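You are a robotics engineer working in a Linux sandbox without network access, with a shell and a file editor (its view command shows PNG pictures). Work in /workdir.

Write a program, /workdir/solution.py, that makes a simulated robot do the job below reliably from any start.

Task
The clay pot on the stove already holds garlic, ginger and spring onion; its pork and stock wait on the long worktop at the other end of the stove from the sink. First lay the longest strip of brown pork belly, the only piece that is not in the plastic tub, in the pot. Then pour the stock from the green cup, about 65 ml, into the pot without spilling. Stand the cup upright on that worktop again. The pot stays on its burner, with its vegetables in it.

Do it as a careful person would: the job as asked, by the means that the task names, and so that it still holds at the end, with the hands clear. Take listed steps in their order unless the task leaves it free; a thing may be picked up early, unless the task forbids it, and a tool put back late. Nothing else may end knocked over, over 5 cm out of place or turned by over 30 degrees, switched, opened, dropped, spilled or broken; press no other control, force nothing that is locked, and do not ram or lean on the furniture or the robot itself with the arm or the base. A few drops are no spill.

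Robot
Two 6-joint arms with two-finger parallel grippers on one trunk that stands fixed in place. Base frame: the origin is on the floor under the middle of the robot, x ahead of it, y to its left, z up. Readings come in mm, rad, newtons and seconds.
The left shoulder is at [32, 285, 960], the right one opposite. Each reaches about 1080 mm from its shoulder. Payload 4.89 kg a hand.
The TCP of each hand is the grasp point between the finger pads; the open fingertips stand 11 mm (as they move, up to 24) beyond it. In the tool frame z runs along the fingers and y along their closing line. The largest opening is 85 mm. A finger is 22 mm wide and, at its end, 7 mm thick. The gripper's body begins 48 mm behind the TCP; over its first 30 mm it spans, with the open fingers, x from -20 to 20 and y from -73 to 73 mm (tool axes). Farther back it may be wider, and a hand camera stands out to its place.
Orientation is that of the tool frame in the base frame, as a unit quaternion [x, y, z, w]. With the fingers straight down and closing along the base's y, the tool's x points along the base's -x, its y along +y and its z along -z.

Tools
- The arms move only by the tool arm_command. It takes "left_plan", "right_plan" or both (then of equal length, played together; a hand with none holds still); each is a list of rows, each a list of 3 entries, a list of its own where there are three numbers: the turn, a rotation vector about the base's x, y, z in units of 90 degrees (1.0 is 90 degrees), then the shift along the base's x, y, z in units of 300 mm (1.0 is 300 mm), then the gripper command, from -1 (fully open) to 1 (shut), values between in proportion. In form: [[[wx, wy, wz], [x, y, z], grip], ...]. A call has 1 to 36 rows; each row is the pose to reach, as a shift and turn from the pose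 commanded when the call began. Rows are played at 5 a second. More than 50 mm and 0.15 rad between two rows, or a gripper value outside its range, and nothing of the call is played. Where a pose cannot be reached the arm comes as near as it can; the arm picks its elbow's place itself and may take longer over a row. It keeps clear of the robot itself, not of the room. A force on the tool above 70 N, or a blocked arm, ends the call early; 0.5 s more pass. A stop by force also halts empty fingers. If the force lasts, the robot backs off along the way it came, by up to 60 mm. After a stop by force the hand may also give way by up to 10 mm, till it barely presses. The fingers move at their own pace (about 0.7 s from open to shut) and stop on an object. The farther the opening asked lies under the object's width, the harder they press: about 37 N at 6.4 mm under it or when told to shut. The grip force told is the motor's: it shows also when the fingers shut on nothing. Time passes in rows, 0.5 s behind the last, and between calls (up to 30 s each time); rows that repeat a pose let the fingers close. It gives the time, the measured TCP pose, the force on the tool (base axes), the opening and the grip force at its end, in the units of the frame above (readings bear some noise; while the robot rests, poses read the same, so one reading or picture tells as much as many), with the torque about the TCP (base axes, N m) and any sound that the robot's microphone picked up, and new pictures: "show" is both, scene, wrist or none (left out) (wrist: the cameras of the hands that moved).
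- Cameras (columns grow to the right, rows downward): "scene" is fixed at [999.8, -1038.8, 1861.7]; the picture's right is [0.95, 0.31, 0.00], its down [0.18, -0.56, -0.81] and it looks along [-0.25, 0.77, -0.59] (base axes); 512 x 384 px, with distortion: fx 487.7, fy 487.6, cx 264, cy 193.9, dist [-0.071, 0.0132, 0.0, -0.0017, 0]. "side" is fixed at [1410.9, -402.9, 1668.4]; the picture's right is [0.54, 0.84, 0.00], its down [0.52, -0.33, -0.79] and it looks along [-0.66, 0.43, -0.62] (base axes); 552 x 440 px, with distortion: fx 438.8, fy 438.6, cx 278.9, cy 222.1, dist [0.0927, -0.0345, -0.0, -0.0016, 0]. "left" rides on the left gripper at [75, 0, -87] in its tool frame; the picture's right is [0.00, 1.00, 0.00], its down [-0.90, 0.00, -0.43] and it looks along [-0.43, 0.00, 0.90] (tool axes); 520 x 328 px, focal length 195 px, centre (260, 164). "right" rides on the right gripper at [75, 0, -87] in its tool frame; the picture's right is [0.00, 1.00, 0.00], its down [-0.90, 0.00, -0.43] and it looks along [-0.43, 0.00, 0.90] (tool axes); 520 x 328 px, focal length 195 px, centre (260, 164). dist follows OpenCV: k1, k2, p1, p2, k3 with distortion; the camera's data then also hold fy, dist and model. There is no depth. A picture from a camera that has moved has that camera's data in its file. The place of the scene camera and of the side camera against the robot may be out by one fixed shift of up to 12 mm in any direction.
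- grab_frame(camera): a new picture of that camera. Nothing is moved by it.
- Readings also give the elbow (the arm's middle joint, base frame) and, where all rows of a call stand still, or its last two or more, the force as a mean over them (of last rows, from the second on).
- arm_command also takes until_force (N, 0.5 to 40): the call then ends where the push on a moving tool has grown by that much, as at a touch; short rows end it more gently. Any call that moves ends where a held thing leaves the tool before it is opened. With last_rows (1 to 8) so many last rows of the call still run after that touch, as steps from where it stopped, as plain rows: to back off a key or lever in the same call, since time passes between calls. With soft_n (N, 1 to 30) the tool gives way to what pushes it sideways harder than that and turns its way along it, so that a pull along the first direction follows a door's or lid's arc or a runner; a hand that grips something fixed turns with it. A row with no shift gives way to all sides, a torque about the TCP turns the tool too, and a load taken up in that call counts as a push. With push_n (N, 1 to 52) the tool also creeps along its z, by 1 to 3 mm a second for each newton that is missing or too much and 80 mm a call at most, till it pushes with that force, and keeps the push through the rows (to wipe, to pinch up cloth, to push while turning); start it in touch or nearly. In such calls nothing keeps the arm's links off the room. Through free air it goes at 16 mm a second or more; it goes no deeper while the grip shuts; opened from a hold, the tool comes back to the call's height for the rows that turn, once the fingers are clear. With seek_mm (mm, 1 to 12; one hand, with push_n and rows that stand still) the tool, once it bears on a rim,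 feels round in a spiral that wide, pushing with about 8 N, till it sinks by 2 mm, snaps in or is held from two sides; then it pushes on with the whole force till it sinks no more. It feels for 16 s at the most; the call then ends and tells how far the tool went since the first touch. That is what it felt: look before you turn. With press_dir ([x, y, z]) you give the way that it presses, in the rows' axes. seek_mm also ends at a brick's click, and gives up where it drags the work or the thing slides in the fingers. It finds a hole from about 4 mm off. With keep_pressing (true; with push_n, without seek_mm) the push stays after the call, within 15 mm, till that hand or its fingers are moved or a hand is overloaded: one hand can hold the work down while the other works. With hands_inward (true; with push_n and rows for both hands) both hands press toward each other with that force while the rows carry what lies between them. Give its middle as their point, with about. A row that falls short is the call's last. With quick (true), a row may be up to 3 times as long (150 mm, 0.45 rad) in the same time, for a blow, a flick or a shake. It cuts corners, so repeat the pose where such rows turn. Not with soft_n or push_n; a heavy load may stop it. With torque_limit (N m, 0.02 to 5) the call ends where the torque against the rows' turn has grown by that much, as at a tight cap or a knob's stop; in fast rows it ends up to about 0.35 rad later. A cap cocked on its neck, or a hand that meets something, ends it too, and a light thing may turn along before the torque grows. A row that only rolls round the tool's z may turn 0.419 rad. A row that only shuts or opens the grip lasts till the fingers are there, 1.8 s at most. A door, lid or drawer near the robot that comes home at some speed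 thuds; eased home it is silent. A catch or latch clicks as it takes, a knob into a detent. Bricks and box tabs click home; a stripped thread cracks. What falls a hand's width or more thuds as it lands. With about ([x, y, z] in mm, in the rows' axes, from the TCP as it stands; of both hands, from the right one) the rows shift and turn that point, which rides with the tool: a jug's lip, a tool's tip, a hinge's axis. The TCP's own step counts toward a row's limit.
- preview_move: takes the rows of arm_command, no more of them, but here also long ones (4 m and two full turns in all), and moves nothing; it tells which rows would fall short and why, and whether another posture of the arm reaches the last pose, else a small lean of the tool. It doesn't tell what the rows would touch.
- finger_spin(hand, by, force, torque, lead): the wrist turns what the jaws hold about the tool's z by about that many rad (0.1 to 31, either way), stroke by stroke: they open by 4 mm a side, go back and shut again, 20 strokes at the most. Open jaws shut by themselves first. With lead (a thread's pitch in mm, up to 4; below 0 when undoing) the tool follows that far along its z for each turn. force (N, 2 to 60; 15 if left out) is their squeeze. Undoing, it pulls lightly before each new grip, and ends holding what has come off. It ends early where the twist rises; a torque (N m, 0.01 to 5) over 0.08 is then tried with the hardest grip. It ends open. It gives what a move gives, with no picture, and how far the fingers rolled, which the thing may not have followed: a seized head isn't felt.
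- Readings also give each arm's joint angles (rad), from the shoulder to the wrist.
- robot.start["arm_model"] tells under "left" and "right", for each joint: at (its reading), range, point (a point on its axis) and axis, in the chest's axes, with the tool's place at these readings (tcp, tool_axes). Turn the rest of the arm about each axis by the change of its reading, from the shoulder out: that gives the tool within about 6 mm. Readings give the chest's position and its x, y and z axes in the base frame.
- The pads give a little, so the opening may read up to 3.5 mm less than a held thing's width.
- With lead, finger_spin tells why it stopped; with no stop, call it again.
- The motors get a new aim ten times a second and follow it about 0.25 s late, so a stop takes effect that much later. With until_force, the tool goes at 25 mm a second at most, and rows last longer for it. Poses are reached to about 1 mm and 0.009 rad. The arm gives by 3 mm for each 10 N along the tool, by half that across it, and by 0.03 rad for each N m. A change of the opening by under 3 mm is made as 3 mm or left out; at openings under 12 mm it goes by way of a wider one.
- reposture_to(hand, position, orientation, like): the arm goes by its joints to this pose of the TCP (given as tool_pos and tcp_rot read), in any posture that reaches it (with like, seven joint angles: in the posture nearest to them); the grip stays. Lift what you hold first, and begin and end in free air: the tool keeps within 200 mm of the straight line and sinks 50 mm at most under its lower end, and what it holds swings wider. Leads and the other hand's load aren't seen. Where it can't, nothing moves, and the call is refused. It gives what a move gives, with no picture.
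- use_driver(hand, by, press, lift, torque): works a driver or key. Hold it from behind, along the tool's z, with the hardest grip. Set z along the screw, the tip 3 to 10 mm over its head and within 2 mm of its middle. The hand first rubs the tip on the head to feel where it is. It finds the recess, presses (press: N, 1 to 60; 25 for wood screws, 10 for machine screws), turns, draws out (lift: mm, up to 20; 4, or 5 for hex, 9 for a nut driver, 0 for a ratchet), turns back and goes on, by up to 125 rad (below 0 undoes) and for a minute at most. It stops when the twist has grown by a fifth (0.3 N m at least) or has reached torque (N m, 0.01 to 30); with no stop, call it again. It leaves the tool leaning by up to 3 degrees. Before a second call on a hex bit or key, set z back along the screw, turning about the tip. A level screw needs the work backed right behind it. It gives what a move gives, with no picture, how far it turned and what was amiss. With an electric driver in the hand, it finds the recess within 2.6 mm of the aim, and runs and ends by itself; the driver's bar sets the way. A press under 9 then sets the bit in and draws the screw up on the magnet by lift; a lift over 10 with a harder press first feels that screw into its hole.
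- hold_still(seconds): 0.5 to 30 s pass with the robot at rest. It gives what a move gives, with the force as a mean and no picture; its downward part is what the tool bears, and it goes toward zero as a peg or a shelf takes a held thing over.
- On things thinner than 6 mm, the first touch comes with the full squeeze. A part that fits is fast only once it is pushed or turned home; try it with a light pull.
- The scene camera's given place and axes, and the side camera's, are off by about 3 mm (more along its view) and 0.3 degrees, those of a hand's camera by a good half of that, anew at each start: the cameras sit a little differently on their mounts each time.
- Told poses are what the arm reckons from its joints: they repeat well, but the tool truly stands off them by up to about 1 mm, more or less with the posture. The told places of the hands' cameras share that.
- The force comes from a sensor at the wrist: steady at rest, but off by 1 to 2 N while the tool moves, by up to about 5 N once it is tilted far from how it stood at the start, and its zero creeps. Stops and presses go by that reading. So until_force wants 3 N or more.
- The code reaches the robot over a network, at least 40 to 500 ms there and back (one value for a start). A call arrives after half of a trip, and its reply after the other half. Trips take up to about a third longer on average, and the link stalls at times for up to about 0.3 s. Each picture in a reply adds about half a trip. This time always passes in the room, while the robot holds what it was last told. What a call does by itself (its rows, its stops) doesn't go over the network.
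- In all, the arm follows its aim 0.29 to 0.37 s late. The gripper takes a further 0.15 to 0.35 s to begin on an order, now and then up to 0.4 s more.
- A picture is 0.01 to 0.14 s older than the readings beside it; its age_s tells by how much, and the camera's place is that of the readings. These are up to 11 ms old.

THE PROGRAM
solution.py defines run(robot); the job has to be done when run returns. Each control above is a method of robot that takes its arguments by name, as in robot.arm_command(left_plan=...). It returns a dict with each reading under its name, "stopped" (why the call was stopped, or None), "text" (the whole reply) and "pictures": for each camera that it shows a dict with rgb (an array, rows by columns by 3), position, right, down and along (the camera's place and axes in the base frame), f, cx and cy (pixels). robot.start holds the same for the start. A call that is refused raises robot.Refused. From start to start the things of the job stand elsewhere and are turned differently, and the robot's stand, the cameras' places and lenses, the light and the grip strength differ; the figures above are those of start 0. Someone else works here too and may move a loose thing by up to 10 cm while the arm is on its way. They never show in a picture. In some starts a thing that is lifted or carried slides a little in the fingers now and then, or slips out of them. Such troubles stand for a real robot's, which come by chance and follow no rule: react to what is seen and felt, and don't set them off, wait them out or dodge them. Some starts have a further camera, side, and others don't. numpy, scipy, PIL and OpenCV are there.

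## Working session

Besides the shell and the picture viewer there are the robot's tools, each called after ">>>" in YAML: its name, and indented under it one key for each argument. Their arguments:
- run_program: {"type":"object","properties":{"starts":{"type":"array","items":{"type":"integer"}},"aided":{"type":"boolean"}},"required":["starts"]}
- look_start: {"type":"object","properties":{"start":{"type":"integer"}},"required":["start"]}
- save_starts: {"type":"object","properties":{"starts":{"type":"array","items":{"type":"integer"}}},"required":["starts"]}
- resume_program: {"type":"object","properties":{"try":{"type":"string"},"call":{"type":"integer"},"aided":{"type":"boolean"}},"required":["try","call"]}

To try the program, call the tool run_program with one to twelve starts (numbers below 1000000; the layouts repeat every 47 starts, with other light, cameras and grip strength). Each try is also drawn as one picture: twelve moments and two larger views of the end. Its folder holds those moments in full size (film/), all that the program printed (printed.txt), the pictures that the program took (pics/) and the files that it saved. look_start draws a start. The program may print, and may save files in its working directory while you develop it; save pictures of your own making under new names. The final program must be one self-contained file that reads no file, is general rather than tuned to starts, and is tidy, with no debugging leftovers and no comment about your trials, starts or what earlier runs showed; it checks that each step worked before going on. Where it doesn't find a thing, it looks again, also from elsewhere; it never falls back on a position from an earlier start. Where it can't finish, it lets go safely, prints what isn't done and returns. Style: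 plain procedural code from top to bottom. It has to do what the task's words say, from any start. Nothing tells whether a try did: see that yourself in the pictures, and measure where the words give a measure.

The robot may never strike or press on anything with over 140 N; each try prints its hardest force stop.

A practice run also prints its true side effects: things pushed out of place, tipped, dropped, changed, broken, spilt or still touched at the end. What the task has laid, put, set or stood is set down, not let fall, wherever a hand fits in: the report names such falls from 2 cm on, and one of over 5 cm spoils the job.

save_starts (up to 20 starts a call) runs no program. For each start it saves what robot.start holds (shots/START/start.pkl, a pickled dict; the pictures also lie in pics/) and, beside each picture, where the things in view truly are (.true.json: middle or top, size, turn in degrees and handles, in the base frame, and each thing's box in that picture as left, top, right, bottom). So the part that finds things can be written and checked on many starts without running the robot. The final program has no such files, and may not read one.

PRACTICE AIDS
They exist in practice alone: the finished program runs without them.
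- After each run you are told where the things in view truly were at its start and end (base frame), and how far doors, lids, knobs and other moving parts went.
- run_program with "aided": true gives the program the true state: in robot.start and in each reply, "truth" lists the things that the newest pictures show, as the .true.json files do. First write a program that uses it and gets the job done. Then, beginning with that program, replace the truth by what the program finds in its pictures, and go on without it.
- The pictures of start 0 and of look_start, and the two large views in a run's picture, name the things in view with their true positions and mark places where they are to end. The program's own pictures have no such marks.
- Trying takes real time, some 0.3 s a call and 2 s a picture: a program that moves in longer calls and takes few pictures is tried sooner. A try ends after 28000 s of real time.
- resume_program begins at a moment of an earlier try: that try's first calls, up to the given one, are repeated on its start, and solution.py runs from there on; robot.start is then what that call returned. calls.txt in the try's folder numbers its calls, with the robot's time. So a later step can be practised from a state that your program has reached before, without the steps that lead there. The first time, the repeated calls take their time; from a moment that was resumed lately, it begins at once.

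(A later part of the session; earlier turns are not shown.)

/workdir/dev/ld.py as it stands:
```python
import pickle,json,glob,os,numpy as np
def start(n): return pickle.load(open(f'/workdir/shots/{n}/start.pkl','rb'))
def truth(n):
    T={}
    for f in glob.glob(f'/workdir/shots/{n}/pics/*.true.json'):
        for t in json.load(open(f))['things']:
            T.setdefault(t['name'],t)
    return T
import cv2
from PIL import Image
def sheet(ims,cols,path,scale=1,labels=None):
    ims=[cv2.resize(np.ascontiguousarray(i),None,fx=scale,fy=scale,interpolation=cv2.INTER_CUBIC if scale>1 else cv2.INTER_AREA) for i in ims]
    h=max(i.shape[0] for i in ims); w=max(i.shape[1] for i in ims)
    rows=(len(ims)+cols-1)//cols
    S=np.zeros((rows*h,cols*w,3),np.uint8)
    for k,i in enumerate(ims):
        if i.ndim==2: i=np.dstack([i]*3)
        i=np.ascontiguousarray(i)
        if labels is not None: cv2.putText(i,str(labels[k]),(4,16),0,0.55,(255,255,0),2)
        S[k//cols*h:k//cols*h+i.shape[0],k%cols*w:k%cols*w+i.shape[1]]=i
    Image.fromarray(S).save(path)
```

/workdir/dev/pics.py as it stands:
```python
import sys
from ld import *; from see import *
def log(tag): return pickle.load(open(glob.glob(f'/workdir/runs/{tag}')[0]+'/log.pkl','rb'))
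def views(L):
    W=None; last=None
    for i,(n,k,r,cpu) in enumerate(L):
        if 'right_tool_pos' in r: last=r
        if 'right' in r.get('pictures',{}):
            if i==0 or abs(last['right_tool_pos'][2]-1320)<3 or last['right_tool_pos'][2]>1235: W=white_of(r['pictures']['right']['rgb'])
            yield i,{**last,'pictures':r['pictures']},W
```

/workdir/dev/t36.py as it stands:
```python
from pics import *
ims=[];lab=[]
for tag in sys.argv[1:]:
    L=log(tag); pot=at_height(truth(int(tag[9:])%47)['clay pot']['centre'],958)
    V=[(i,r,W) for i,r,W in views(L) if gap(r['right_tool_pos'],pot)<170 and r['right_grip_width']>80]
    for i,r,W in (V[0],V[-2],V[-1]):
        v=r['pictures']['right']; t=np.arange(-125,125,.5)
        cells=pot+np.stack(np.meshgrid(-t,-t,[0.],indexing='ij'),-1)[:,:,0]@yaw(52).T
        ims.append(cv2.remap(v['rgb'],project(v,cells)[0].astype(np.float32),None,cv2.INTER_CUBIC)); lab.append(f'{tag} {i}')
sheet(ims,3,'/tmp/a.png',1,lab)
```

View /tmp/a.png

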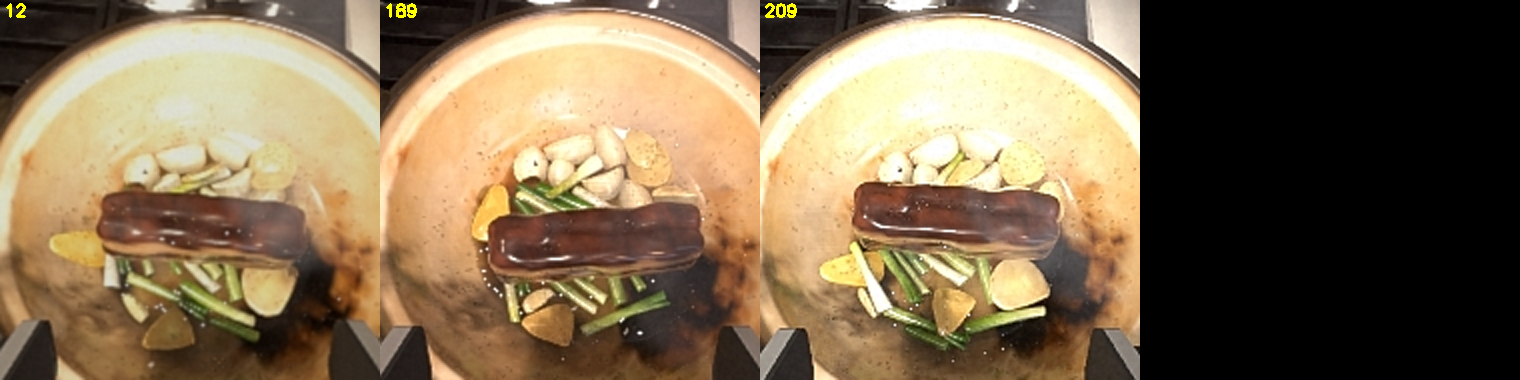

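>>> run_program:
  starts: [195,198,204,206,208,210,211,212,213,214]

```text
start 195: the program ran to its end; ended at 92 s after 41 calls; force stops 0; side effects: none; picture: runs/026_start195/film.png
truly, at the start (base frame, mm): long pork belly strip middle [739.0, -215.0, 934.0], turned 140.0 degrees; clay pot middle [742.0, 248.0, 993.0], turned -135.0 degrees; green cup middle [783.0, -95.0, 935.0], turned 51.0 degrees; worktop top [615.0, -700.0, 910.0], turned -135.0 degrees; ginger slice middle [670.0, 301.0, 963.0], turned -146.0 degrees; garlic clove middle [672.0, 256.0, 954.0], turned 156.0 degrees; spring onion piece middle [684.0, 288.0, 959.0], turned 50.0 degrees; ginger slice middle [685.0, 234.0, 952.0], turned -135.0 degrees; spring onion piece middle [698.0, 287.0, 953.0], turned -86.0 degrees; spring onion piece middle [706.0, 236.0, 956.0], turned 106.0 degrees; spring onion piece middle [700.0, 216.0, 955.0], turned -62.0 degrees; spring onion piece middle [700.0, 201.0, 954.0], turned -68.0 degrees; spring onion piece middle [709.0, 274.0, 952.0], turned 100.0 degrees; spring onion piece middle [717.0, 281.0, 952.0], turned 97.0 degrees; spring onion piece middle [728.0, 268.0, 956.0], turned 91.0 degrees; spring onion piece middle [734.0, 255.0, 952.0], turned 77.0 degrees
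truly, at the end (base frame, mm): long pork belly strip middle [739.0, 249.0, 980.0], turned 142.0 degrees; clay pot middle [742.0, 248.0, 993.0], turned -135.0 degrees; green cup middle [700.0, -216.0, 935.0], turned 46.0 degrees; sauce dish middle [766.0, -394.0, 923.0], turned -135.0 degrees; sugar jar middle [830.0, -357.0, 937.0], turned -135.0 degrees; sugar spoon middle [839.0, -376.0, 951.0], turned -70.0 degrees; small white bowl middle [887.0, -276.0, 931.0], turned -135.0 degrees; empty glass jar middle [880.0, -416.0, 939.0], turned -135.0 degrees; narrow pork belly strip middle [458.0, -486.0, 935.0], turned -43.0 degrees; medium burner cap middle [407.0, 580.0, 918.0], turned -135.0 degrees; pork belly cube middle [404.0, -477.0, 935.0], turned -130.0 degrees; goji berry dish middle [859.0, -541.0, 928.0], turned -135.0 degrees; star anise middle [971.0, -343.0, 921.0], turned -135.0 degrees; star anise middle [971.0, -366.0, 923.0], turned -116.0 degrees; peeled chestnut middle [888.0, -55.0, 952.0], turned 127.0 degrees; star anise middle [980.0, -350.0, 930.0], turned -102.0 degrees
truly, parts that move: front left burner knob turns from 0 (shut) to 270 (open) degrees: 0 at the start, 0 to 0 on the way, 0 at the end; rear left burner knob turns from 0 (shut) to 270 (open) degrees: 0 at the start, 0 to 0 on the way, 0 at the end
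Done.

start 198: the program ran to its end; ended at 95 s after 35 calls; force stops 0; side effects: none; picture: runs/026_start198/film.png
truly, at the start (base frame, mm): long pork belly strip middle [712.0, -155.0, 934.0], turned 48.0 degrees; clay pot middle [813.0, 318.0, 993.0], turned -135.0 degrees; green cup middle [1044.0, -136.0, 935.0], turned 127.0 degrees; worktop top [686.0, -629.0, 910.0], turned -135.0 degrees
truly, at the end (base frame, mm): long pork belly strip middle [795.0, 306.0, 980.0], turned 142.0 degrees; clay pot middle [813.0, 317.0, 993.0], turned -135.0 degrees; green cup middle [849.0, -54.0, 935.0], turned 140.0 degrees; worktop top [686.0, -629.0, 910.0], turned -135.0 degrees; small white bowl middle [958.0, -206.0, 931.0], turned -135.0 degrees; sugar jar middle [900.0, -286.0, 937.0], turned -135.0 degrees; sugar spoon middle [910.0, -306.0, 951.0], turned -70.0 degrees; peeled chestnut middle [958.0, 16.0, 952.0], turned 127.0 degrees; peeled chestnut middle [989.0, -4.0, 962.0], turned 118.0 degrees; peeled chestnut middle [955.0, 41.0, 963.0], turned 111.0 degrees; sauce dish middle [836.0, -323.0, 923.0], turned -135.0 degrees; peeled chestnut middle [983.0, 4.0, 944.0], turned -71.0 degrees; peeled chestnut middle [984.0, 19.0, 966.0], turned -140.0 degrees; peeled chestnut middle [953.0, 34.0, 940.0], turned -118.0 degrees; peeled chestnut middle [976.0, 52.0, 973.0], turned 46.0 degrees; peeled chestnut middle [990.0, 31.0, 948.0], turned 79.0 degrees
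Done.

start 204: the program ran to its end; ended at 87 s after 35 calls; force stops 0; side effects: none; picture: runs/026_start204/film.png
truly, at the start (base frame, mm): long pork belly strip middle [732.0, -233.0, 934.0], turned -109.0 degrees; clay pot middle [778.0, 283.0, 993.0], turned -135.0 degrees; green cup middle [1008.0, -171.0, 935.0], turned 127.0 degrees; worktop top [651.0, -665.0, 910.0], turned -135.0 degrees
truly, at the end (base frame, mm): long pork belly strip middle [779.0, 283.0, 980.0], turned -40.0 degrees; clay pot middle [778.0, 283.0, 993.0], turned -135.0 degrees; green cup middle [809.0, -88.0, 935.0], turned 139.0 degrees; worktop top [651.0, -665.0, 910.0], turned -135.0 degrees; small white bowl middle [923.0, -241.0, 931.0], turned -135.0 degrees; sugar jar middle [865.0, -322.0, 937.0], turned -135.0 degrees; sugar spoon middle [875.0, -341.0, 951.0], turned -70.0 degrees; peeled chestnut middle [923.0, -19.0, 952.0], turned 127.0 degrees; peeled chestnut middle [954.0, -39.0, 962.0], turned 118.0 degrees; sauce dish middle [801.0, -358.0, 923.0], turned -135.0 degrees; peeled chestnut middle [919.0, 5.0, 963.0], turned 111.0 degrees; peeled chestnut middle [948.0, -31.0, 944.0], turned -71.0 degrees; peeled chestnut middle [949.0, -17.0, 966.0], turned -140.0 degrees; peeled chestnut middle [941.0, 17.0, 973.0], turned 46.0 degrees; peeled chestnut middle [954.0, -5.0, 948.0], turned 79.0 degrees; peeled chestnut middle [910.0, 29.0, 944.0], turned 51.0 degrees
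Done.

start 206: the program ran to its end; ended at 96 s after 35 calls; force stops 0; side effects: none; picture: runs/026_start206/film.png
truly, at the start (base frame, mm): long pork belly strip middle [729.0, -91.0, 934.0], turned -143.0 degrees; clay pot middle [778.0, 283.0, 993.0], turned -135.0 degrees; green cup middle [1008.0, -171.0, 935.0], turned 127.0 degrees; worktop top [651.0, -665.0, 910.0], turned -135.0 degrees
truly, at the end (base frame, mm): long pork belly strip middle [780.0, 285.0, 980.0], turned -38.0 degrees; clay pot middle [778.0, 283.0, 993.0], turned -135.0 degrees; green cup middle [813.0, -80.0, 935.0], turned 140.0 degrees; small white bowl middle [923.0, -241.0, 931.0], turned -135.0 degrees; sugar jar middle [865.0, -322.0, 937.0], turned -135.0 degrees; sugar spoon middle [875.0, -341.0, 951.0], turned -70.0 degrees; peeled chestnut middle [923.0, -19.0, 952.0], turned 127.0 degrees; peeled chestnut middle [954.0, -39.0, 962.0], turned 118.0 degrees; peeled chestnut middle [919.0, 5.0, 963.0], turned 111.0 degrees; peeled chestnut middle [948.0, -31.0, 944.0], turned -71.0 degrees; peeled chestnut middle [949.0, -17.0, 966.0], turned -140.0 degrees; peeled chestnut middle [918.0, -1.0, 940.0], turned -118.0 degrees; sauce dish middle [801.0, -358.0, 923.0], turned -135.0 degrees; peeled chestnut middle [941.0, 17.0, 973.0], turned 46.0 degrees; peeled chestnut middle [954.0, -5.0, 948.0], turned 79.0 degrees; peeled chestnut middle [910.0, 29.0, 944.0], turned 51.0 degrees
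truly, parts that move: front left burner knob turns from 0 (shut) to 270 (open) degrees: 0 at the start, 0 to 0 on the way, 0 at the end
Done.

start 208: the program ran to its end; ended at 169 s after 76 calls; force stops 0; side effects: none; picture: runs/026_start208/film.png
truly, at the start (base frame, mm): long pork belly strip middle [607.0, -269.0, 934.0], turned 159.0 degrees; clay pot middle [742.0, 248.0, 993.0], turned -135.0 degrees; green cup middle [843.0, -134.0, 935.0], turned 136.0 degrees; worktop top [615.0, -700.0, 910.0], turned -135.0 degrees; ginger slice middle [670.0, 301.0, 963.0], turned -146.0 degrees; garlic clove middle [672.0, 256.0, 954.0], turned 156.0 degrees; spring onion piece middle [684.0, 288.0, 959.0], turned 50.0 degrees; ginger slice middle [685.0, 234.0, 952.0], turned -135.0 degrees; spring onion piece middle [698.0, 287.0, 953.0], turned -86.0 degrees; spring onion piece middle [706.0, 236.0, 956.0], turned 106.0 degrees; spring onion piece middle [700.0, 216.0, 955.0], turned -62.0 degrees; spring onion piece middle [700.0, 201.0, 954.0], turned -68.0 degrees; spring onion piece middle [709.0, 274.0, 952.0], turned 100.0 degrees; spring onion piece middle [717.0, 281.0, 952.0], turned 97.0 degrees; spring onion piece middle [728.0, 268.0, 956.0], turned 91.0 degrees; spring onion piece middle [734.0, 255.0, 952.0], turned 77.0 degrees
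truly, at the end (base frame, mm): long pork belly strip middle [736.0, 249.0, 978.0], turned 136.0 degrees; clay pot middle [742.0, 248.0, 993.0], turned -135.0 degrees; green cup middle [703.0, -194.0, 935.0], turned 141.0 degrees; sauce dish middle [766.0, -394.0, 923.0], turned -135.0 degrees; sugar jar middle [830.0, -357.0, 937.0], turned -135.0 degrees; sugar spoon middle [839.0, -376.0, 951.0], turned -70.0 degrees; small white bowl middle [887.0, -276.0, 931.0], turned -135.0 degrees; empty glass jar middle [880.0, -416.0, 939.0], turned -135.0 degrees; peeled chestnut middle [888.0, -55.0, 952.0], turned 127.0 degrees; peeled chestnut middle [918.0, -74.0, 962.0], turned 118.0 degrees; star anise middle [971.0, -343.0, 921.0], turned -135.0 degrees; peeled chestnut middle [884.0, -30.0, 963.0], turned 111.0 degrees; medium burner cap middle [407.0, 580.0, 918.0], turned -135.0 degrees; narrow pork belly strip middle [458.0, -486.0, 935.0], turned -43.0 degrees; peeled chestnut middle [913.0, -52.0, 966.0], turned -140.0 degrees; star anise middle [971.0, -366.0, 923.0], turned -116.0 degrees
truly, parts that move: front left burner knob turns from 0 (shut) to 270 (open) degrees: 0 at the start, 0 to 0 on the way, 0 at the end; rear left burner knob turns from 0 (shut) to 270 (open) degrees: 0 at the start, 0 to 0 on the way, 0 at the end; cutlery drawer slides from 0 (shut) to 420 (open) mm: 0 at the start, 0 to 0 on the way, 0 at the end
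Setback: the load slipped out of the fingers
Setback: stopped in row 9 (right hand): the held thing left the tool; the commanded pose is now the measured one
Could not get clear: the load slipped out of the fingers
Could not get clear: the arm fell short of its aim
Done.

start 210: the program ran to its end; ended at 114 s after 41 calls; force stops 0; side effects: none; picture: runs/026_start210/film.png
truly, at the start (base frame, mm): long pork belly strip middle [614.0, -244.0, 934.0], turned 156.0 degrees; clay pot middle [778.0, 283.0, 993.0], turned -135.0 degrees; green cup middle [1008.0, -171.0, 935.0], turned 127.0 degrees; worktop top [651.0, -665.0, 910.0], turned -135.0 degrees; oven dial middle [474.0, 322.0, 866.0], turned to 0.0 degrees (shut 0.0, open 270.0); rear right burner knob middle [571.0, 225.0, 866.0], turned to 0.0 degrees (shut 0.0, open 270.0); garlic clove middle [707.0, 291.0, 954.0], turned 156.0 degrees; ginger slice middle [706.0, 337.0, 963.0], turned -146.0 degrees; ginger slice middle [720.0, 269.0, 952.0], turned -135.0 degrees; spring onion piece middle [719.0, 323.0, 959.0], turned 50.0 degrees; spring onion piece middle [736.0, 237.0, 954.0], turned -68.0 degrees; spring onion piece middle [735.0, 252.0, 955.0], turned -62.0 degrees; spring onion piece middle [741.0, 271.0, 956.0], turned 106.0 degrees
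truly, at the end (base frame, mm): long pork belly strip middle [757.0, 278.0, 987.0], turned 146.0 degrees; clay pot middle [778.0, 283.0, 993.0], turned -135.0 degrees; green cup middle [814.0, -81.0, 935.0], turned 135.0 degrees; small white bowl middle [923.0, -241.0, 931.0], turned -135.0 degrees; sugar jar middle [865.0, -322.0, 937.0], turned -135.0 degrees; sugar spoon middle [875.0, -341.0, 951.0], turned -70.0 degrees; peeled chestnut middle [923.0, -19.0, 952.0], turned 127.0 degrees; peeled chestnut middle [954.0, -39.0, 962.0], turned 118.0 degrees; peeled chestnut middle [919.0, 5.0, 963.0], turned 111.0 degrees; sauce dish middle [801.0, -358.0, 923.0], turned -135.0 degrees; peeled chestnut middle [949.0, -17.0, 966.0], turned -140.0 degrees; peeled chestnut middle [948.0, -31.0, 944.0], turned -71.0 degrees; peeled chestnut middle [918.0, -1.0, 940.0], turned -118.0 degrees; peeled chestnut middle [941.0, 17.0, 973.0], turned 46.0 degrees; peeled chestnut middle [954.0, -5.0, 948.0], turned 79.0 degrees; peeled chestnut middle [910.0, 29.0, 944.0], turned 51.0 degrees
truly, parts that move: oven dial turns from 0 (shut) to 270 (open) degrees: 0 at the start, 0 to 0 on the way, 0 at the end; rear right burner knob turns from 0 (shut) to 270 (open) degrees: 0 at the start, 0 to 0 on the way, 0 at the end; front left burner knob turns from 0 (shut) to 270 (open) degrees: 0 at the start, 0 to 0 on the way, 0 at the end; rear left burner knob turns from 0 (shut) to 270 (open) degrees: 0 at the start, 0 to 0 on the way, 0 at the end; cutlery drawer slides from 0 (shut) to 420 (open) mm: 0 at the start, 0 to 0 on the way, 0 at the end
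Done.

start 211: the program ran to its end; ended at 87 s after 35 calls; force stops 0; side effects: none; picture: runs/026_start211/film.png
truly, at the start (base frame, mm): long pork belly strip middle [778.0, -100.0, 934.0], turned 74.0 degrees; clay pot middle [778.0, 283.0, 993.0], turned -135.0 degrees; green cup middle [1008.0, -171.0, 935.0], turned 127.0 degrees; worktop top [651.0, -665.0, 910.0], turned -135.0 degrees; pork belly cube middle [439.0, -442.0, 935.0], turned -130.0 degrees; narrow pork belly strip middle [493.0, -451.0, 935.0], turned -43.0 degrees; oven dial middle [474.0, 322.0, 866.0], turned to 0.0 degrees (shut 0.0, open 270.0); rear right burner knob middle [571.0, 225.0, 866.0], turned to 0.0 degrees (shut 0.0, open 270.0); garlic clove middle [707.0, 291.0, 954.0], turned 156.0 degrees; ginger slice middle [706.0, 336.0, 963.0], turned -146.0 degrees; ginger slice middle [721.0, 269.0, 952.0], turned -135.0 degrees; spring onion piece middle [719.0, 323.0, 959.0], turned 50.0 degrees; spring onion piece middle [736.0, 236.0, 954.0], turned -68.0 degrees
truly, at the end (base frame, mm): long pork belly strip middle [778.0, 289.0, 980.0], turned 136.0 degrees; clay pot middle [778.0, 283.0, 993.0], turned -135.0 degrees; green cup middle [826.0, -79.0, 935.0], turned 126.0 degrees; small white bowl middle [923.0, -241.0, 931.0], turned -135.0 degrees; sugar jar middle [865.0, -322.0, 937.0], turned -135.0 degrees; sugar spoon middle [874.0, -341.0, 951.0], turned -70.0 degrees; peeled chestnut middle [923.0, -19.0, 952.0], turned 127.0 degrees; peeled chestnut middle [954.0, -39.0, 962.0], turned 118.0 degrees; peeled chestnut middle [919.0, 5.0, 963.0], turned 111.0 degrees; peeled chestnut middle [949.0, -17.0, 966.0], turned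 -140.0 degrees; peeled chestnut middle [948.0, -32.0, 944.0], turned -71.0 degrees; sauce dish middle [801.0, -359.0, 923.0], turned -135.0 degrees; peeled chestnut middle [918.0, -1.0, 940.0], turned -118.0 degrees; peeled chestnut middle [941.0, 17.0, 973.0], turned 46.0 degrees; peeled chestnut middle [954.0, -5.0, 948.0], turned 79.0 degrees; peeled chestnut middle [910.0, 29.0, 944.0], turned 51.0 degrees
truly, parts that move: oven dial turns from 0 (shut) to 270 (open) degrees: 0 at the start, 0 to 0 on the way, 0 at the end; rear right burner knob turns from 0 (shut) to 270 (open) degrees: 0 at the start, 0 to 0 on the way, 0 at the end; front left burner knob turns from 0 (shut) to 270 (open) degrees: 0 at the start, 0 to 0 on the way, 0 at the end; rear left burner knob turns from 0 (shut) to 270 (open) degrees: 0 at the start, 0 to 0 on the way, 0 at the end
Done.

start 212: the program ran to its end; ended at 93 s after 35 calls; force stops 0; side effects: none; picture: runs/026_start212/film.png
truly, at the start (base frame, mm): long pork belly strip middle [742.0, -112.0, 934.0], turned -105.0 degrees; clay pot middle [778.0, 283.0, 993.0], turned -135.0 degrees; green cup middle [1008.0, -171.0, 935.0], turned 127.0 degrees; worktop top [651.0, -665.0, 910.0], turned -135.0 degrees; oven dial middle [474.0, 322.0, 866.0], turned to 0.0 degrees (shut 0.0, open 270.0); rear right burner knob middle [571.0, 225.0, 866.0], turned to 0.0 degrees (shut 0.0, open 270.0); garlic clove middle [707.0, 291.0, 954.0], turned 156.0 degrees; ginger slice middle [706.0, 337.0, 963.0], turned -146.0 degrees; ginger slice middle [720.0, 269.0, 952.0], turned -135.0 degrees; spring onion piece middle [719.0, 323.0, 959.0], turned 50.0 degrees; spring onion piece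 middle [736.0, 237.0, 954.0], turned -68.0 degrees; spring onion piece middle [735.0, 252.0, 955.0], turned -62.0 degrees; spring onion piece middle [741.0, 271.0, 956.0], turned 106.0 degrees; rear left burner knob middle [377.0, 419.0, 866.0], turned to 0.0 degrees (shut 0.0, open 270.0); spring onion piece middle [733.0, 322.0, 953.0], turned -86.0 degrees
truly, at the end (base frame, mm): long pork belly strip middle [780.0, 279.0, 980.0], turned -39.0 degrees; clay pot middle [778.0, 283.0, 993.0], turned -135.0 degrees; green cup middle [810.0, -89.0, 935.0], turned 140.0 degrees; worktop top [651.0, -665.0, 910.0], turned -135.0 degrees; small white bowl middle [923.0, -241.0, 931.0], turned -135.0 degrees; sugar jar middle [865.0, -322.0, 937.0], turned -135.0 degrees; sugar spoon middle [875.0, -341.0, 951.0], turned -70.0 degrees; peeled chestnut middle [923.0, -19.0, 952.0], turned 127.0 degrees; peeled chestnut middle [954.0, -39.0, 962.0], turned 118.0 degrees; sauce dish middle [801.0, -358.0, 923.0], turned -135.0 degrees; peeled chestnut middle [919.0, 5.0, 963.0], turned 111.0 degrees; peeled chestnut middle [948.0, -31.0, 944.0], turned -71.0 degrees; peeled chestnut middle [949.0, -17.0, 966.0], turned -140.0 degrees; peeled chestnut middle [918.0, -1.0, 940.0], turned -118.0 degrees; peeled chestnut middle [941.0, 17.0, 973.0], turned 46.0 degrees; peeled chestnut middle [954.0, -5.0, 948.0], turned 79.0 degrees
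truly, parts that move: oven dial turns from 0 (shut) to 270 (open) degrees: 0 at the start, 0 to 0 on the way, 0 at the end; rear right burner knob turns from 0 (shut) to 270 (open) degrees: 0 at the start, 0 to 0 on the way, 0 at the end; rear left burner knob turns from 0 (shut) to 270 (open) degrees: 0 at the start, 0 to 0 on the way, 0 at the end; front left burner knob turns from 0 (shut) to 270 (open) degrees: 0 at the start, 0 to 0 on the way, 0 at the end
Done.

start 213: the program ran to its end; ended at 101 s after 36 calls; force stops 0; side effects: none; picture: runs/026_start213/film.png
truly, at the start (base frame, mm): long pork belly strip middle [686.0, -197.0, 934.0], turned -46.0 degrees; clay pot middle [778.0, 283.0, 993.0], turned -135.0 degrees; green cup middle [831.0, -100.0, 935.0], turned 80.0 degrees; worktop top [651.0, -665.0, 910.0], turned -135.0 degrees; ginger slice middle [706.0, 337.0, 963.0], turned -146.0 degrees; garlic clove middle [707.0, 291.0, 954.0], turned 156.0 degrees; spring onion piece middle [719.0, 323.0, 959.0], turned 50.0 degrees; oven dial middle [474.0, 322.0, 866.0], turned to 0.0 degrees (shut 0.0, open 270.0); ginger slice middle [720.0, 269.0, 952.0], turned -135.0 degrees; spring onion piece middle [733.0, 322.0, 953.0], turned -86.0 degrees; spring onion piece middle [741.0, 271.0, 956.0], turned 106.0 degrees; spring onion piece middle [735.0, 252.0, 955.0], turned -62.0 degrees; spring onion piece middle [736.0, 237.0, 954.0], turned -68.0 degrees; rear right burner knob middle [571.0, 225.0, 866.0], turned to 0.0 degrees (shut 0.0, open 270.0); spring onion piece middle [744.0, 309.0, 952.0], turned 100.0 degrees; spring onion piece middle [752.0, 316.0, 952.0], turned 97.0 degrees
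truly, at the end (base frame, mm): long pork belly strip middle [779.0, 291.0, 979.0], turned -52.0 degrees; clay pot middle [778.0, 283.0, 993.0], turned -135.0 degrees; green cup middle [726.0, -189.0, 935.0], turned 75.0 degrees; sauce dish middle [801.0, -358.0, 923.0], turned -135.0 degrees; sugar spoon middle [875.0, -341.0, 951.0], turned -70.0 degrees; sugar jar middle [865.0, -322.0, 937.0], turned -135.0 degrees; small white bowl middle [923.0, -241.0, 931.0], turned -135.0 degrees; narrow pork belly strip middle [493.0, -451.0, 935.0], turned -43.0 degrees; empty glass jar middle [915.0, -380.0, 939.0], turned -135.0 degrees; pork belly cube middle [439.0, -442.0, 935.0], turned -130.0 degrees; thick pork belly piece middle [487.0, -524.0, 938.0], turned -135.0 degrees; medium burner cap middle [443.0, 615.0, 918.0], turned -135.0 degrees; goji berry dish middle [895.0, -505.0, 928.0], turned -135.0 degrees; clay pot lid middle [722.0, -595.0, 949.0], turned -135.0 degrees; star anise middle [1007.0, -308.0, 921.0], turned -135.0 degrees; star anise middle [1006.0, -330.0, 923.0], turned -116.0 degrees
truly, parts that move: oven dial turns from 0 (shut) to 270 (open) degrees: 0 at the start, 0 to 0 on the way, 0 at the end; rear right burner knob turns from 0 (shut) to 270 (open) degrees: 0 at the start, 0 to 0 on the way, 0 at the end; front left burner knob turns from 0 (shut) to 270 (open) degrees: 0 at the start, 0 to 0 on the way, 0 at the end; rear left burner knob turns from 0 (shut) to 270 (open) degrees: 0 at the start, 0 to 0 on the way, 0 at the end
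Done.

start 214: the program ran to its end; ended at 122 s after 53 calls; force stops 0; side effects: none; picture: runs/026_start214/film.png
truly, at the start (base frame, mm): long pork belly strip middle [748.0, -174.0, 934.0], turned 43.0 degrees; clay pot middle [778.0, 283.0, 993.0], turned -135.0 degrees; green cup middle [1008.0, -171.0, 935.0], turned 127.0 degrees; worktop top [651.0, -665.0, 910.0], turned -135.0 degrees
truly, at the end (base frame, mm): long pork belly strip middle [771.0, 289.0, 981.0], turned 138.0 degrees; clay pot middle [778.0, 283.0, 993.0], turned -135.0 degrees; green cup middle [715.0, -182.0, 935.0], turned 130.0 degrees; sauce dish middle [801.0, -358.0, 923.0], turned -135.0 degrees; sugar jar middle [865.0, -322.0, 937.0], turned -135.0 degrees; sugar spoon middle [875.0, -341.0, 951.0], turned -70.0 degrees; small white bowl middle [923.0, -241.0, 931.0], turned -135.0 degrees; empty glass jar middle [915.0, -380.0, 939.0], turned -135.0 degrees; narrow pork belly strip middle [493.0, -451.0, 935.0], turned -43.0 degrees; pork belly cube middle [439.0, -442.0, 935.0], turned -130.0 degrees; goji berry dish middle [895.0, -505.0, 928.0], turned -135.0 degrees; thick pork belly piece middle [487.0, -524.0, 938.0], turned -135.0 degrees; clay pot lid middle [722.0, -595.0, 949.0], turned -135.0 degrees; star anise middle [1007.0, -308.0, 921.0], turned -135.0 degrees; star anise middle [1006.0, -330.0, 923.0], turned -116.0 degrees; star anise middle [1016.0, -315.0, 930.0], turned -102.0 degrees
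truly, parts that move: front left burner knob turns from 0 (shut) to 270 (open) degrees: 0 at the start, 0 to 0 on the way, 0 at the end
Setback: the cup has slid too far in the fingers to pour with
Done.
```

```bash
cd /workdir/dev; cat show.py; python show.py 026_start208 v | cut -c1-200 | tail -80; ls /workdir/runs/026_start208/film; python -c "
from PIL import Image
import glob
for f in sorted(glob.glob('/workdir/runs/026_start208/film/*'))[-3:]: print(f, Image.open(f).size)
print(Image.open('/workdir/runs/026_start208/film.png').size)"
```

```text
import sys
from ld import *; from see import *
d=glob.glob(f'/workdir/runs/{sys.argv[1]}*')[0]; L=pickle.load(open(d+'/log.pkl','rb')); ims=[]; lab=[]
for i,(n,k,r,cpu) in enumerate(L):
    if len(sys.argv)>2 and 'right_tool_pos' in r:
        print(i,n[:4],len(k.get('right_plan',[])) or '',round(r['time'],1),'cpu%.1f'%cpu if cpu>.15 else '',np.round(r['right_tool_pos']).astype(int),r['right_grip_width'],r['right_wrist_force'][2],(r['stopped'] or '')[:60])
    if 'right' in r.get('pictures',{}): ims.append(r['pictures']['right']['rgb']); lab.append(i)
sheet(ims,4,'/tmp/a.png',.7,lab)
0 star  0.0  [ 434 -193 1240] 85.3 0.0 
1 arm_  4.8  [ 434 -193 1240] 85.3 0.1 
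2 repo  9.0  [ 637  140 1170] 85.3 -0.3 
3 arm_ 4 10.7  [ 637  140 1170] 85.3 -0.2 
5 arm_ 15 15.1  [ 508 -275 1319] 85.3 -2.1 
7 repo  19.6 cpu0.5 [ 584 -271 1143] 85.3 0.0 
8 arm_ 4 21.3  [ 584 -271 1143] 75.3 -0.2 
10 arm_ 7 24.2 cpu0.2 [ 610 -271 1012] 75.3 -0.1 
12 arm_ 7 27.0  [ 610 -271 1143] 75.3 -0.4 
13 arm_ 4 28.8  [ 610 -271 1143] 75.3 -0.3 
15 arm_ 7 31.6 cpu0.2 [ 665 -198 1013] 75.3 -0.1 
17 arm_ 5 33.9  [ 667 -200  998] 75.3 0.0 
18 arm_ 13 37.4  [ 667 -200  943] 75.3 0.0 
20 arm_ 2 40.4  [ 667 -200  944] 39.2 0.1 
21 arm_ 25 43.3  [ 760 -166 1093] 0.0 -0.7 stopped in row 10 (right hand): the held thing left the tool
22 hold  44.5  [ 760 -166 1093] 0.0 -0.4 
23 arm_ 7 46.8  [ 760 -166 1140] 0.0 -0.8 
24 arm_ 17 51.1  [ 634  145 1170] 85.3 -0.1 
26 arm_ 15 55.5  [ 507 -275 1320] 85.3 -1.5 
28 repo  59.4 cpu0.4 [ 684 -150 1143] 85.3 -0.2 
29 arm_ 4 61.1  [ 684 -149 1143] 75.3 0.0 
31 arm_ 7 63.9 cpu0.2 [ 713 -152 1012] 75.3 -0.2 
33 arm_ 5 66.3  [ 712 -151  999] 74.8 0.3 
34 arm_ 13 69.8  [ 712 -151  943] 74.8 -0.1 
36 arm_ 2 72.8  [ 712 -150  944] 44.3 3.3 
37 arm_ 22 75.2  [ 758 -131 1078] 4.9 -0.4 stopped in row 9 (right hand): the held thing left the tool;
38 hold  76.5  [ 758 -132 1078] 0.0 -0.3 
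39 arm_ 17 80.8  [ 713 -150  971] 0.0 26.9 
40 hold  82.0  [ 713 -150  971] 0.0 26.6 
41 arm_ 10 84.9  [ 712 -151 1127] 0.0 -0.3 
42 hold  86.2  [ 712 -151 1127] 0.0 -0.4 
43 arm_ 18 90.7  [ 635  145 1170] 85.3 0.1 
45 arm_ 15 95.0  [ 507 -274 1320] 85.3 -1.5 
47 repo  98.9 cpu0.4 [ 695 -142 1143] 85.3 0.1 
48 arm_ 4 100.6  [ 694 -142 1143] 75.3 0.1 
50 arm_ 7 103.5 cpu0.2 [ 722 -144 1013] 75.3 0.4 
52 arm_ 5 105.8  [ 721 -143  998] 75.3 0.3 
53 arm_ 13 109.3  [ 722 -143  943] 75.3 0.2 
55 arm_ 2 112.3  [ 722 -143  943] 44.3 0.2 
56 arm_ 22 117.6  [ 694  205 1140] 44.3 -3.0 
58 arm_ 9 120.8  [ 729  240 1031] 44.3 -2.7 
59 arm_ 31 125.3  [ 731  242 1000] 44.3 -1.7 stopped in row 19 (right hand): the force on the tool change
60 arm_ 5 127.7  [ 711  214 1102] 63.7 -0.7 
61 arm_ 18 132.2  [ 635  145 1171] 85.3 -0.5 
63 arm_ 15 136.7 cpu0.3 [ 507 -274 1319] 85.3 -1.4 
65 arm_ 11 140.4 cpu0.2 [ 720 -250 1113] 26.5 -1.4 
67 arm_ 7 143.2  [ 819 -204 1014] 26.5 -1.0 
69 arm_ 5 145.5  [ 829 -200 1004] 26.5 -1.2 
70 arm_ 13 149.0  [ 863 -183  962] 26.5 -1.1 
72 arm_ 2 151.2  [ 863 -183  962] 8.1 0.2 
73 arm_ 24 156.9  [ 809  197 1139] 7.6 -1.6 
75 arm_ 32 164.6  [ 724 -241  978] 7.6 -2.4 
76 arm_ 12 168.5  [ 681 -271 1055] 27.3 -1.3 
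00_0s.png
01_15s.png
02_27s.png
03_47s.png
04_61s.png
05_73s.png
06_86s.png
07_101s.png
08_118s.png
09_140s.png
10_157s.png
11_169s.png
/workdir/runs/026_start208/film/09_140s.png (640, 400)
/workdir/runs/026_start208/film/10_157s.png (640, 400)
/workdir/runs/026_start208/film/11_169s.png (640, 400)
(1280, 1000)
```

View /workdir/runs/026_start208/film.png

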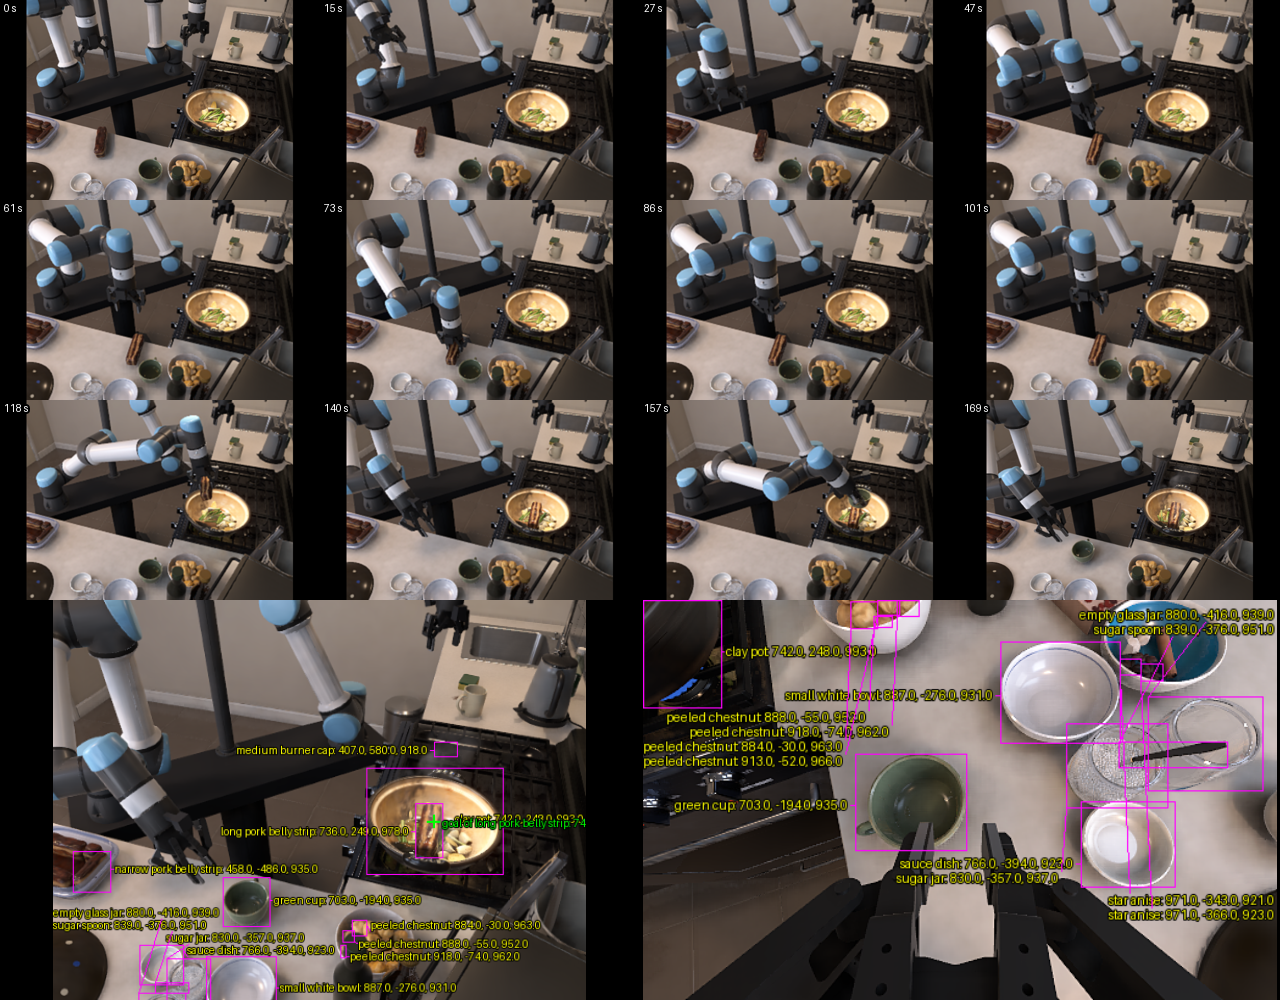

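```bash
cd /workdir/dev; python - <<'E'
import pickle,glob,numpy as np
n=0
for d in sorted(glob.glob('/workdir/runs/0*_start*')):
    try: L=pickle.load(open(d+'/log.pkl','rb'))
    except Exception as e: continue
    n+=1
    for i,x in enumerate(L):
        r=x[2]
        if isinstance(r,dict) and r.get('stopped') and 'left the tool' in r['stopped']:
            p=L[i-1][2]
            print(d[-14:],i,len(x[1].get('right_plan',[])),r['stopped'][:18],p.get('right_grip_width'),np.round(p.get('right_tool_pos',[0])),np.round(r['right_tool_pos']),r['right_grip_width'],r.get('heard'), round(r['time']-p.get('time',0),1))
print(n)
E
grep -l "left the tool\|slipped" /workdir/runs/*/printed.txt; python show.py 026_start210 v | tail -32;  python show.py 026_start214 v | tail -34
```

```text
/workdir/runs/007_start1/printed.txt
/workdir/runs/011_start169/printed.txt
/workdir/runs/019_start8/printed.txt
/workdir/runs/022_start4/printed.txt
/workdir/runs/024_start194/printed.txt
/workdir/runs/026_start208/printed.txt
0 star  0.0  [ 371 -117 1327] 85.2 0.0 
1 arm_  5.0  [ 371 -116 1327] 85.2 -0.1 
2 repo  9.2  [ 660  174 1170] 85.2 0.0 
3 arm_ 4 11.1  [ 660  174 1170] 85.2 0.2 
5 arm_ 16 16.4  [ 507 -274 1320] 85.2 -0.2 
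7 repo  21.4 cpu0.5 [ 587 -248 1143] 85.2 -0.1 
8 arm_ 4 23.4  [ 586 -248 1142] 75.2 -0.8 
10 arm_ 7 26.9 cpu0.2 [ 612 -245 1014] 75.2 -0.2 
12 arm_ 7 30.2  [ 612 -244 1143] 75.2 0.2 
13 arm_ 4 32.2  [ 612 -244 1143] 75.2 0.0 
15 arm_ 7 35.7 cpu0.2 [ 573 -327 1013] 75.2 0.1 
17 arm_ 5 38.7  [ 573 -328  998] 75.2 -0.1 
18 arm_ 13 42.4  [ 572 -327  943] 75.2 0.0 
20 arm_ 2 45.6  [ 573 -327  943] 38.8 0.8 
21 arm_ 33 53.5  [ 730  239 1139] 38.8 -2.5 
23 arm_ 9 57.2  [ 759  267 1032] 38.8 -2.4 
24 arm_ 31 62.9  [763 269 995] 38.8 -0.8 stopped in row 23 (right hand): the force on the tool change
25 arm_ 5 65.6  [ 732  229 1088] 58.0 -0.8 
26 arm_ 17 70.2  [ 670  179 1170] 84.8 0.3 
28 arm_ 16 75.7 cpu0.3 [ 507 -275 1320] 84.8 0.1 
30 arm_ 14 80.6 cpu0.2 [ 871 -277 1113] 26.0 -0.1 
32 arm_ 7 83.9  [ 977 -243 1015] 26.0 0.2 
34 arm_ 5 87.0  [ 987 -239 1003] 26.0 0.2 
35 arm_ 13 90.8  [1021 -226  962] 26.0 0.7 
37 arm_ 2 93.8  [1021 -226  963] 7.6 1.9 
38 arm_ 28 100.6  [ 828  207 1140] 6.4 -2.8 
40 arm_ 32 109.1  [ 833 -135  977] 6.4 -1.8 
41 arm_ 12 113.3  [ 792 -168 1064] 26.0 0.0 
3 arm_ 4 10.2  [ 665  169 1170] 85.0 -0.5 
5 arm_ 16 14.5  [ 507 -275 1319] 85.0 -0.9 
7 arm_ 11 18.2 cpu0.4 [ 727 -176 1143] 75.3 -0.1 
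9 arm_ 7 20.8 cpu0.2 [ 745 -174 1013] 75.3 0.3 
11 arm_ 5 22.9  [ 746 -174  998] 75.3 0.2 
12 arm_ 13 26.3  [ 746 -174  943] 75.3 0.3 
14 arm_ 2 29.2  [ 746 -174  943] 39.8 2.9 
15 arm_ 33 36.6  [ 729  239 1139] 39.8 -3.1 
17 arm_ 9 39.5  [ 759  268 1032] 39.8 -2.7 
18 arm_ 31 43.6  [ 761  270 1004] 39.8 -1.8 stopped in row 17 (right hand): the force on the tool change
19 arm_ 5 46.0  [ 731  230 1099] 58.9 -0.3 
20 arm_ 17 50.2  [ 669  180 1170] 84.6 -0.8 
22 arm_ 16 54.7 cpu0.3 [ 507 -275 1320] 84.6 -0.7 
24 arm_ 14 58.7 cpu0.2 [ 877 -274 1112] 26.1 -0.1 
26 arm_ 7 61.3  [ 979 -239 1015] 26.1 -0.2 
28 arm_ 5 63.4  [ 988 -237 1004] 26.1 -0.3 
29 arm_ 13 66.8  [1021 -223  962] 26.1 -0.4 
31 arm_ 2 68.9  [1021 -223  962] 8.2 -0.1 
32 arm_ 28 75.3  [ 828  209 1139] 6.2 -2.7 
34 hold  76.7  [ 828  209 1139] 6.2 -2.9 
35 arm_ 21 81.7  [ 832 -134  978] 6.2 -2.6 
36 arm_ 13 83.0  [ 833 -134  973] 6.2 -2.6 stopped in row 3 (right hand): the force on the tool changed
37 arm_ 12 84.2  [ 833 -134  973] 6.2 -2.6 stopped in row 2 (right hand): the force on the tool changed
38 arm_ 5 86.4  [ 792 -168 1063] 25.0 -0.6 
39 arm_ 7 88.6  [ 792 -168 1140] 25.0 -0.8 
40 arm_ 12 92.0 cpu0.2 [ 508 -275 1320] 85.0 -0.7 
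42 arm_ 11 95.4 cpu0.2 [ 699 -210 1113] 26.1 -0.4 
44 arm_ 7 98.0  [ 794 -156 1015] 26.1 -0.1 
46 arm_ 5 100.1  [ 804 -152 1004] 26.1 -0.2 
47 arm_ 13 103.5  [ 835 -134  962] 26.1 -0.3 
49 arm_ 2 105.6  [ 835 -134  962] 8.2 0.1 
50 arm_ 23 111.0  [ 827  209 1140] 7.0 -2.8 
52 arm_ 33 118.7  [ 729 -235  977] 6.2 -2.0 
53 arm_ 12 122.1  [ 686 -266 1063] 25.0 -0.9 Traceback (most recent call last):
  File "<stdin>", line 8, in <module>
KeyError: 2
```

```bash
cd /workdir/dev; python - <<'E'
import pickle,glob,numpy as np
n=0
for d in sorted(glob.glob('/workdir/runs/0*_start*')):
    try: L=pickle.load(open(d+'/log.pkl','rb')); L[0][2]
    except Exception as e: continue
    n+=1
    for i,x in enumerate(L):
        r=x[2]
        if isinstance(r,dict) and r.get('stopped') and 'left the tool' in r['stopped']:
            j=i-1
            while 'right_tool_pos' not in L[j][2]: j-=1
            p=L[j][2]
            print(d[-14:],i,len(x[1].get('right_plan',[])),r['stopped'][:18],p.get('right_grip_width'),np.round(p.get('right_tool_pos',[0])),np.round(r['right_tool_pos']),r['right_grip_width'],r.get('heard'), round(r['time']-p.get('time',0),1))
print(n)
E
grep -h "left the tool\|slipped" /workdir/runs/007_start1/printed.txt | head -3; cat t36.py >/dev/null; python - <<'E'
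from PIL import Image
import glob
ims=[]
for d in sorted(glob.glob('/workdir/runs/026_start*')):
    im=Image.open(sorted(glob.glob(d+'/film/*'))[-1]); ims.append(im)
W,H=ims[0].size
S=Image.new('RGB',(4*500,3*400))
for i,im in enumerate(ims): S.paste(im.crop((70,0,570,400)),((i%4)*500,(i//4)*400))
S.save('/tmp/a.png')
E
```

```text
s/011_start169 15 24 stopped in row 8 ( 39.1 [ 767. -127.  943.] [ 790. -116. 1079.] 0.0 None 2.6
uns/022_start4 16 27 stopped in row 7 ( 39.0 [ 675. -230.  943.] [ 698. -223. 1038.] 0.0 None 2.2
s/024_start194 23 28 stopped in row 7 ( 38.7 [ 700. -170.  944.] [ 708. -167. 1027.] 0.0 None 2.2
s/026_start208 21 25 stopped in row 10  39.2 [ 667. -200.  944.] [ 760. -166. 1093.] 0.0 None 2.9
s/026_start208 37 22 stopped in row 9 ( 44.3 [ 712. -150.  944.] [ 758. -131. 1078.] 4.9 None 2.4
67
  stop 5 ): the held thing left the tool; the commanded pose is now the [ 11.1   3.8 -79.1]
```

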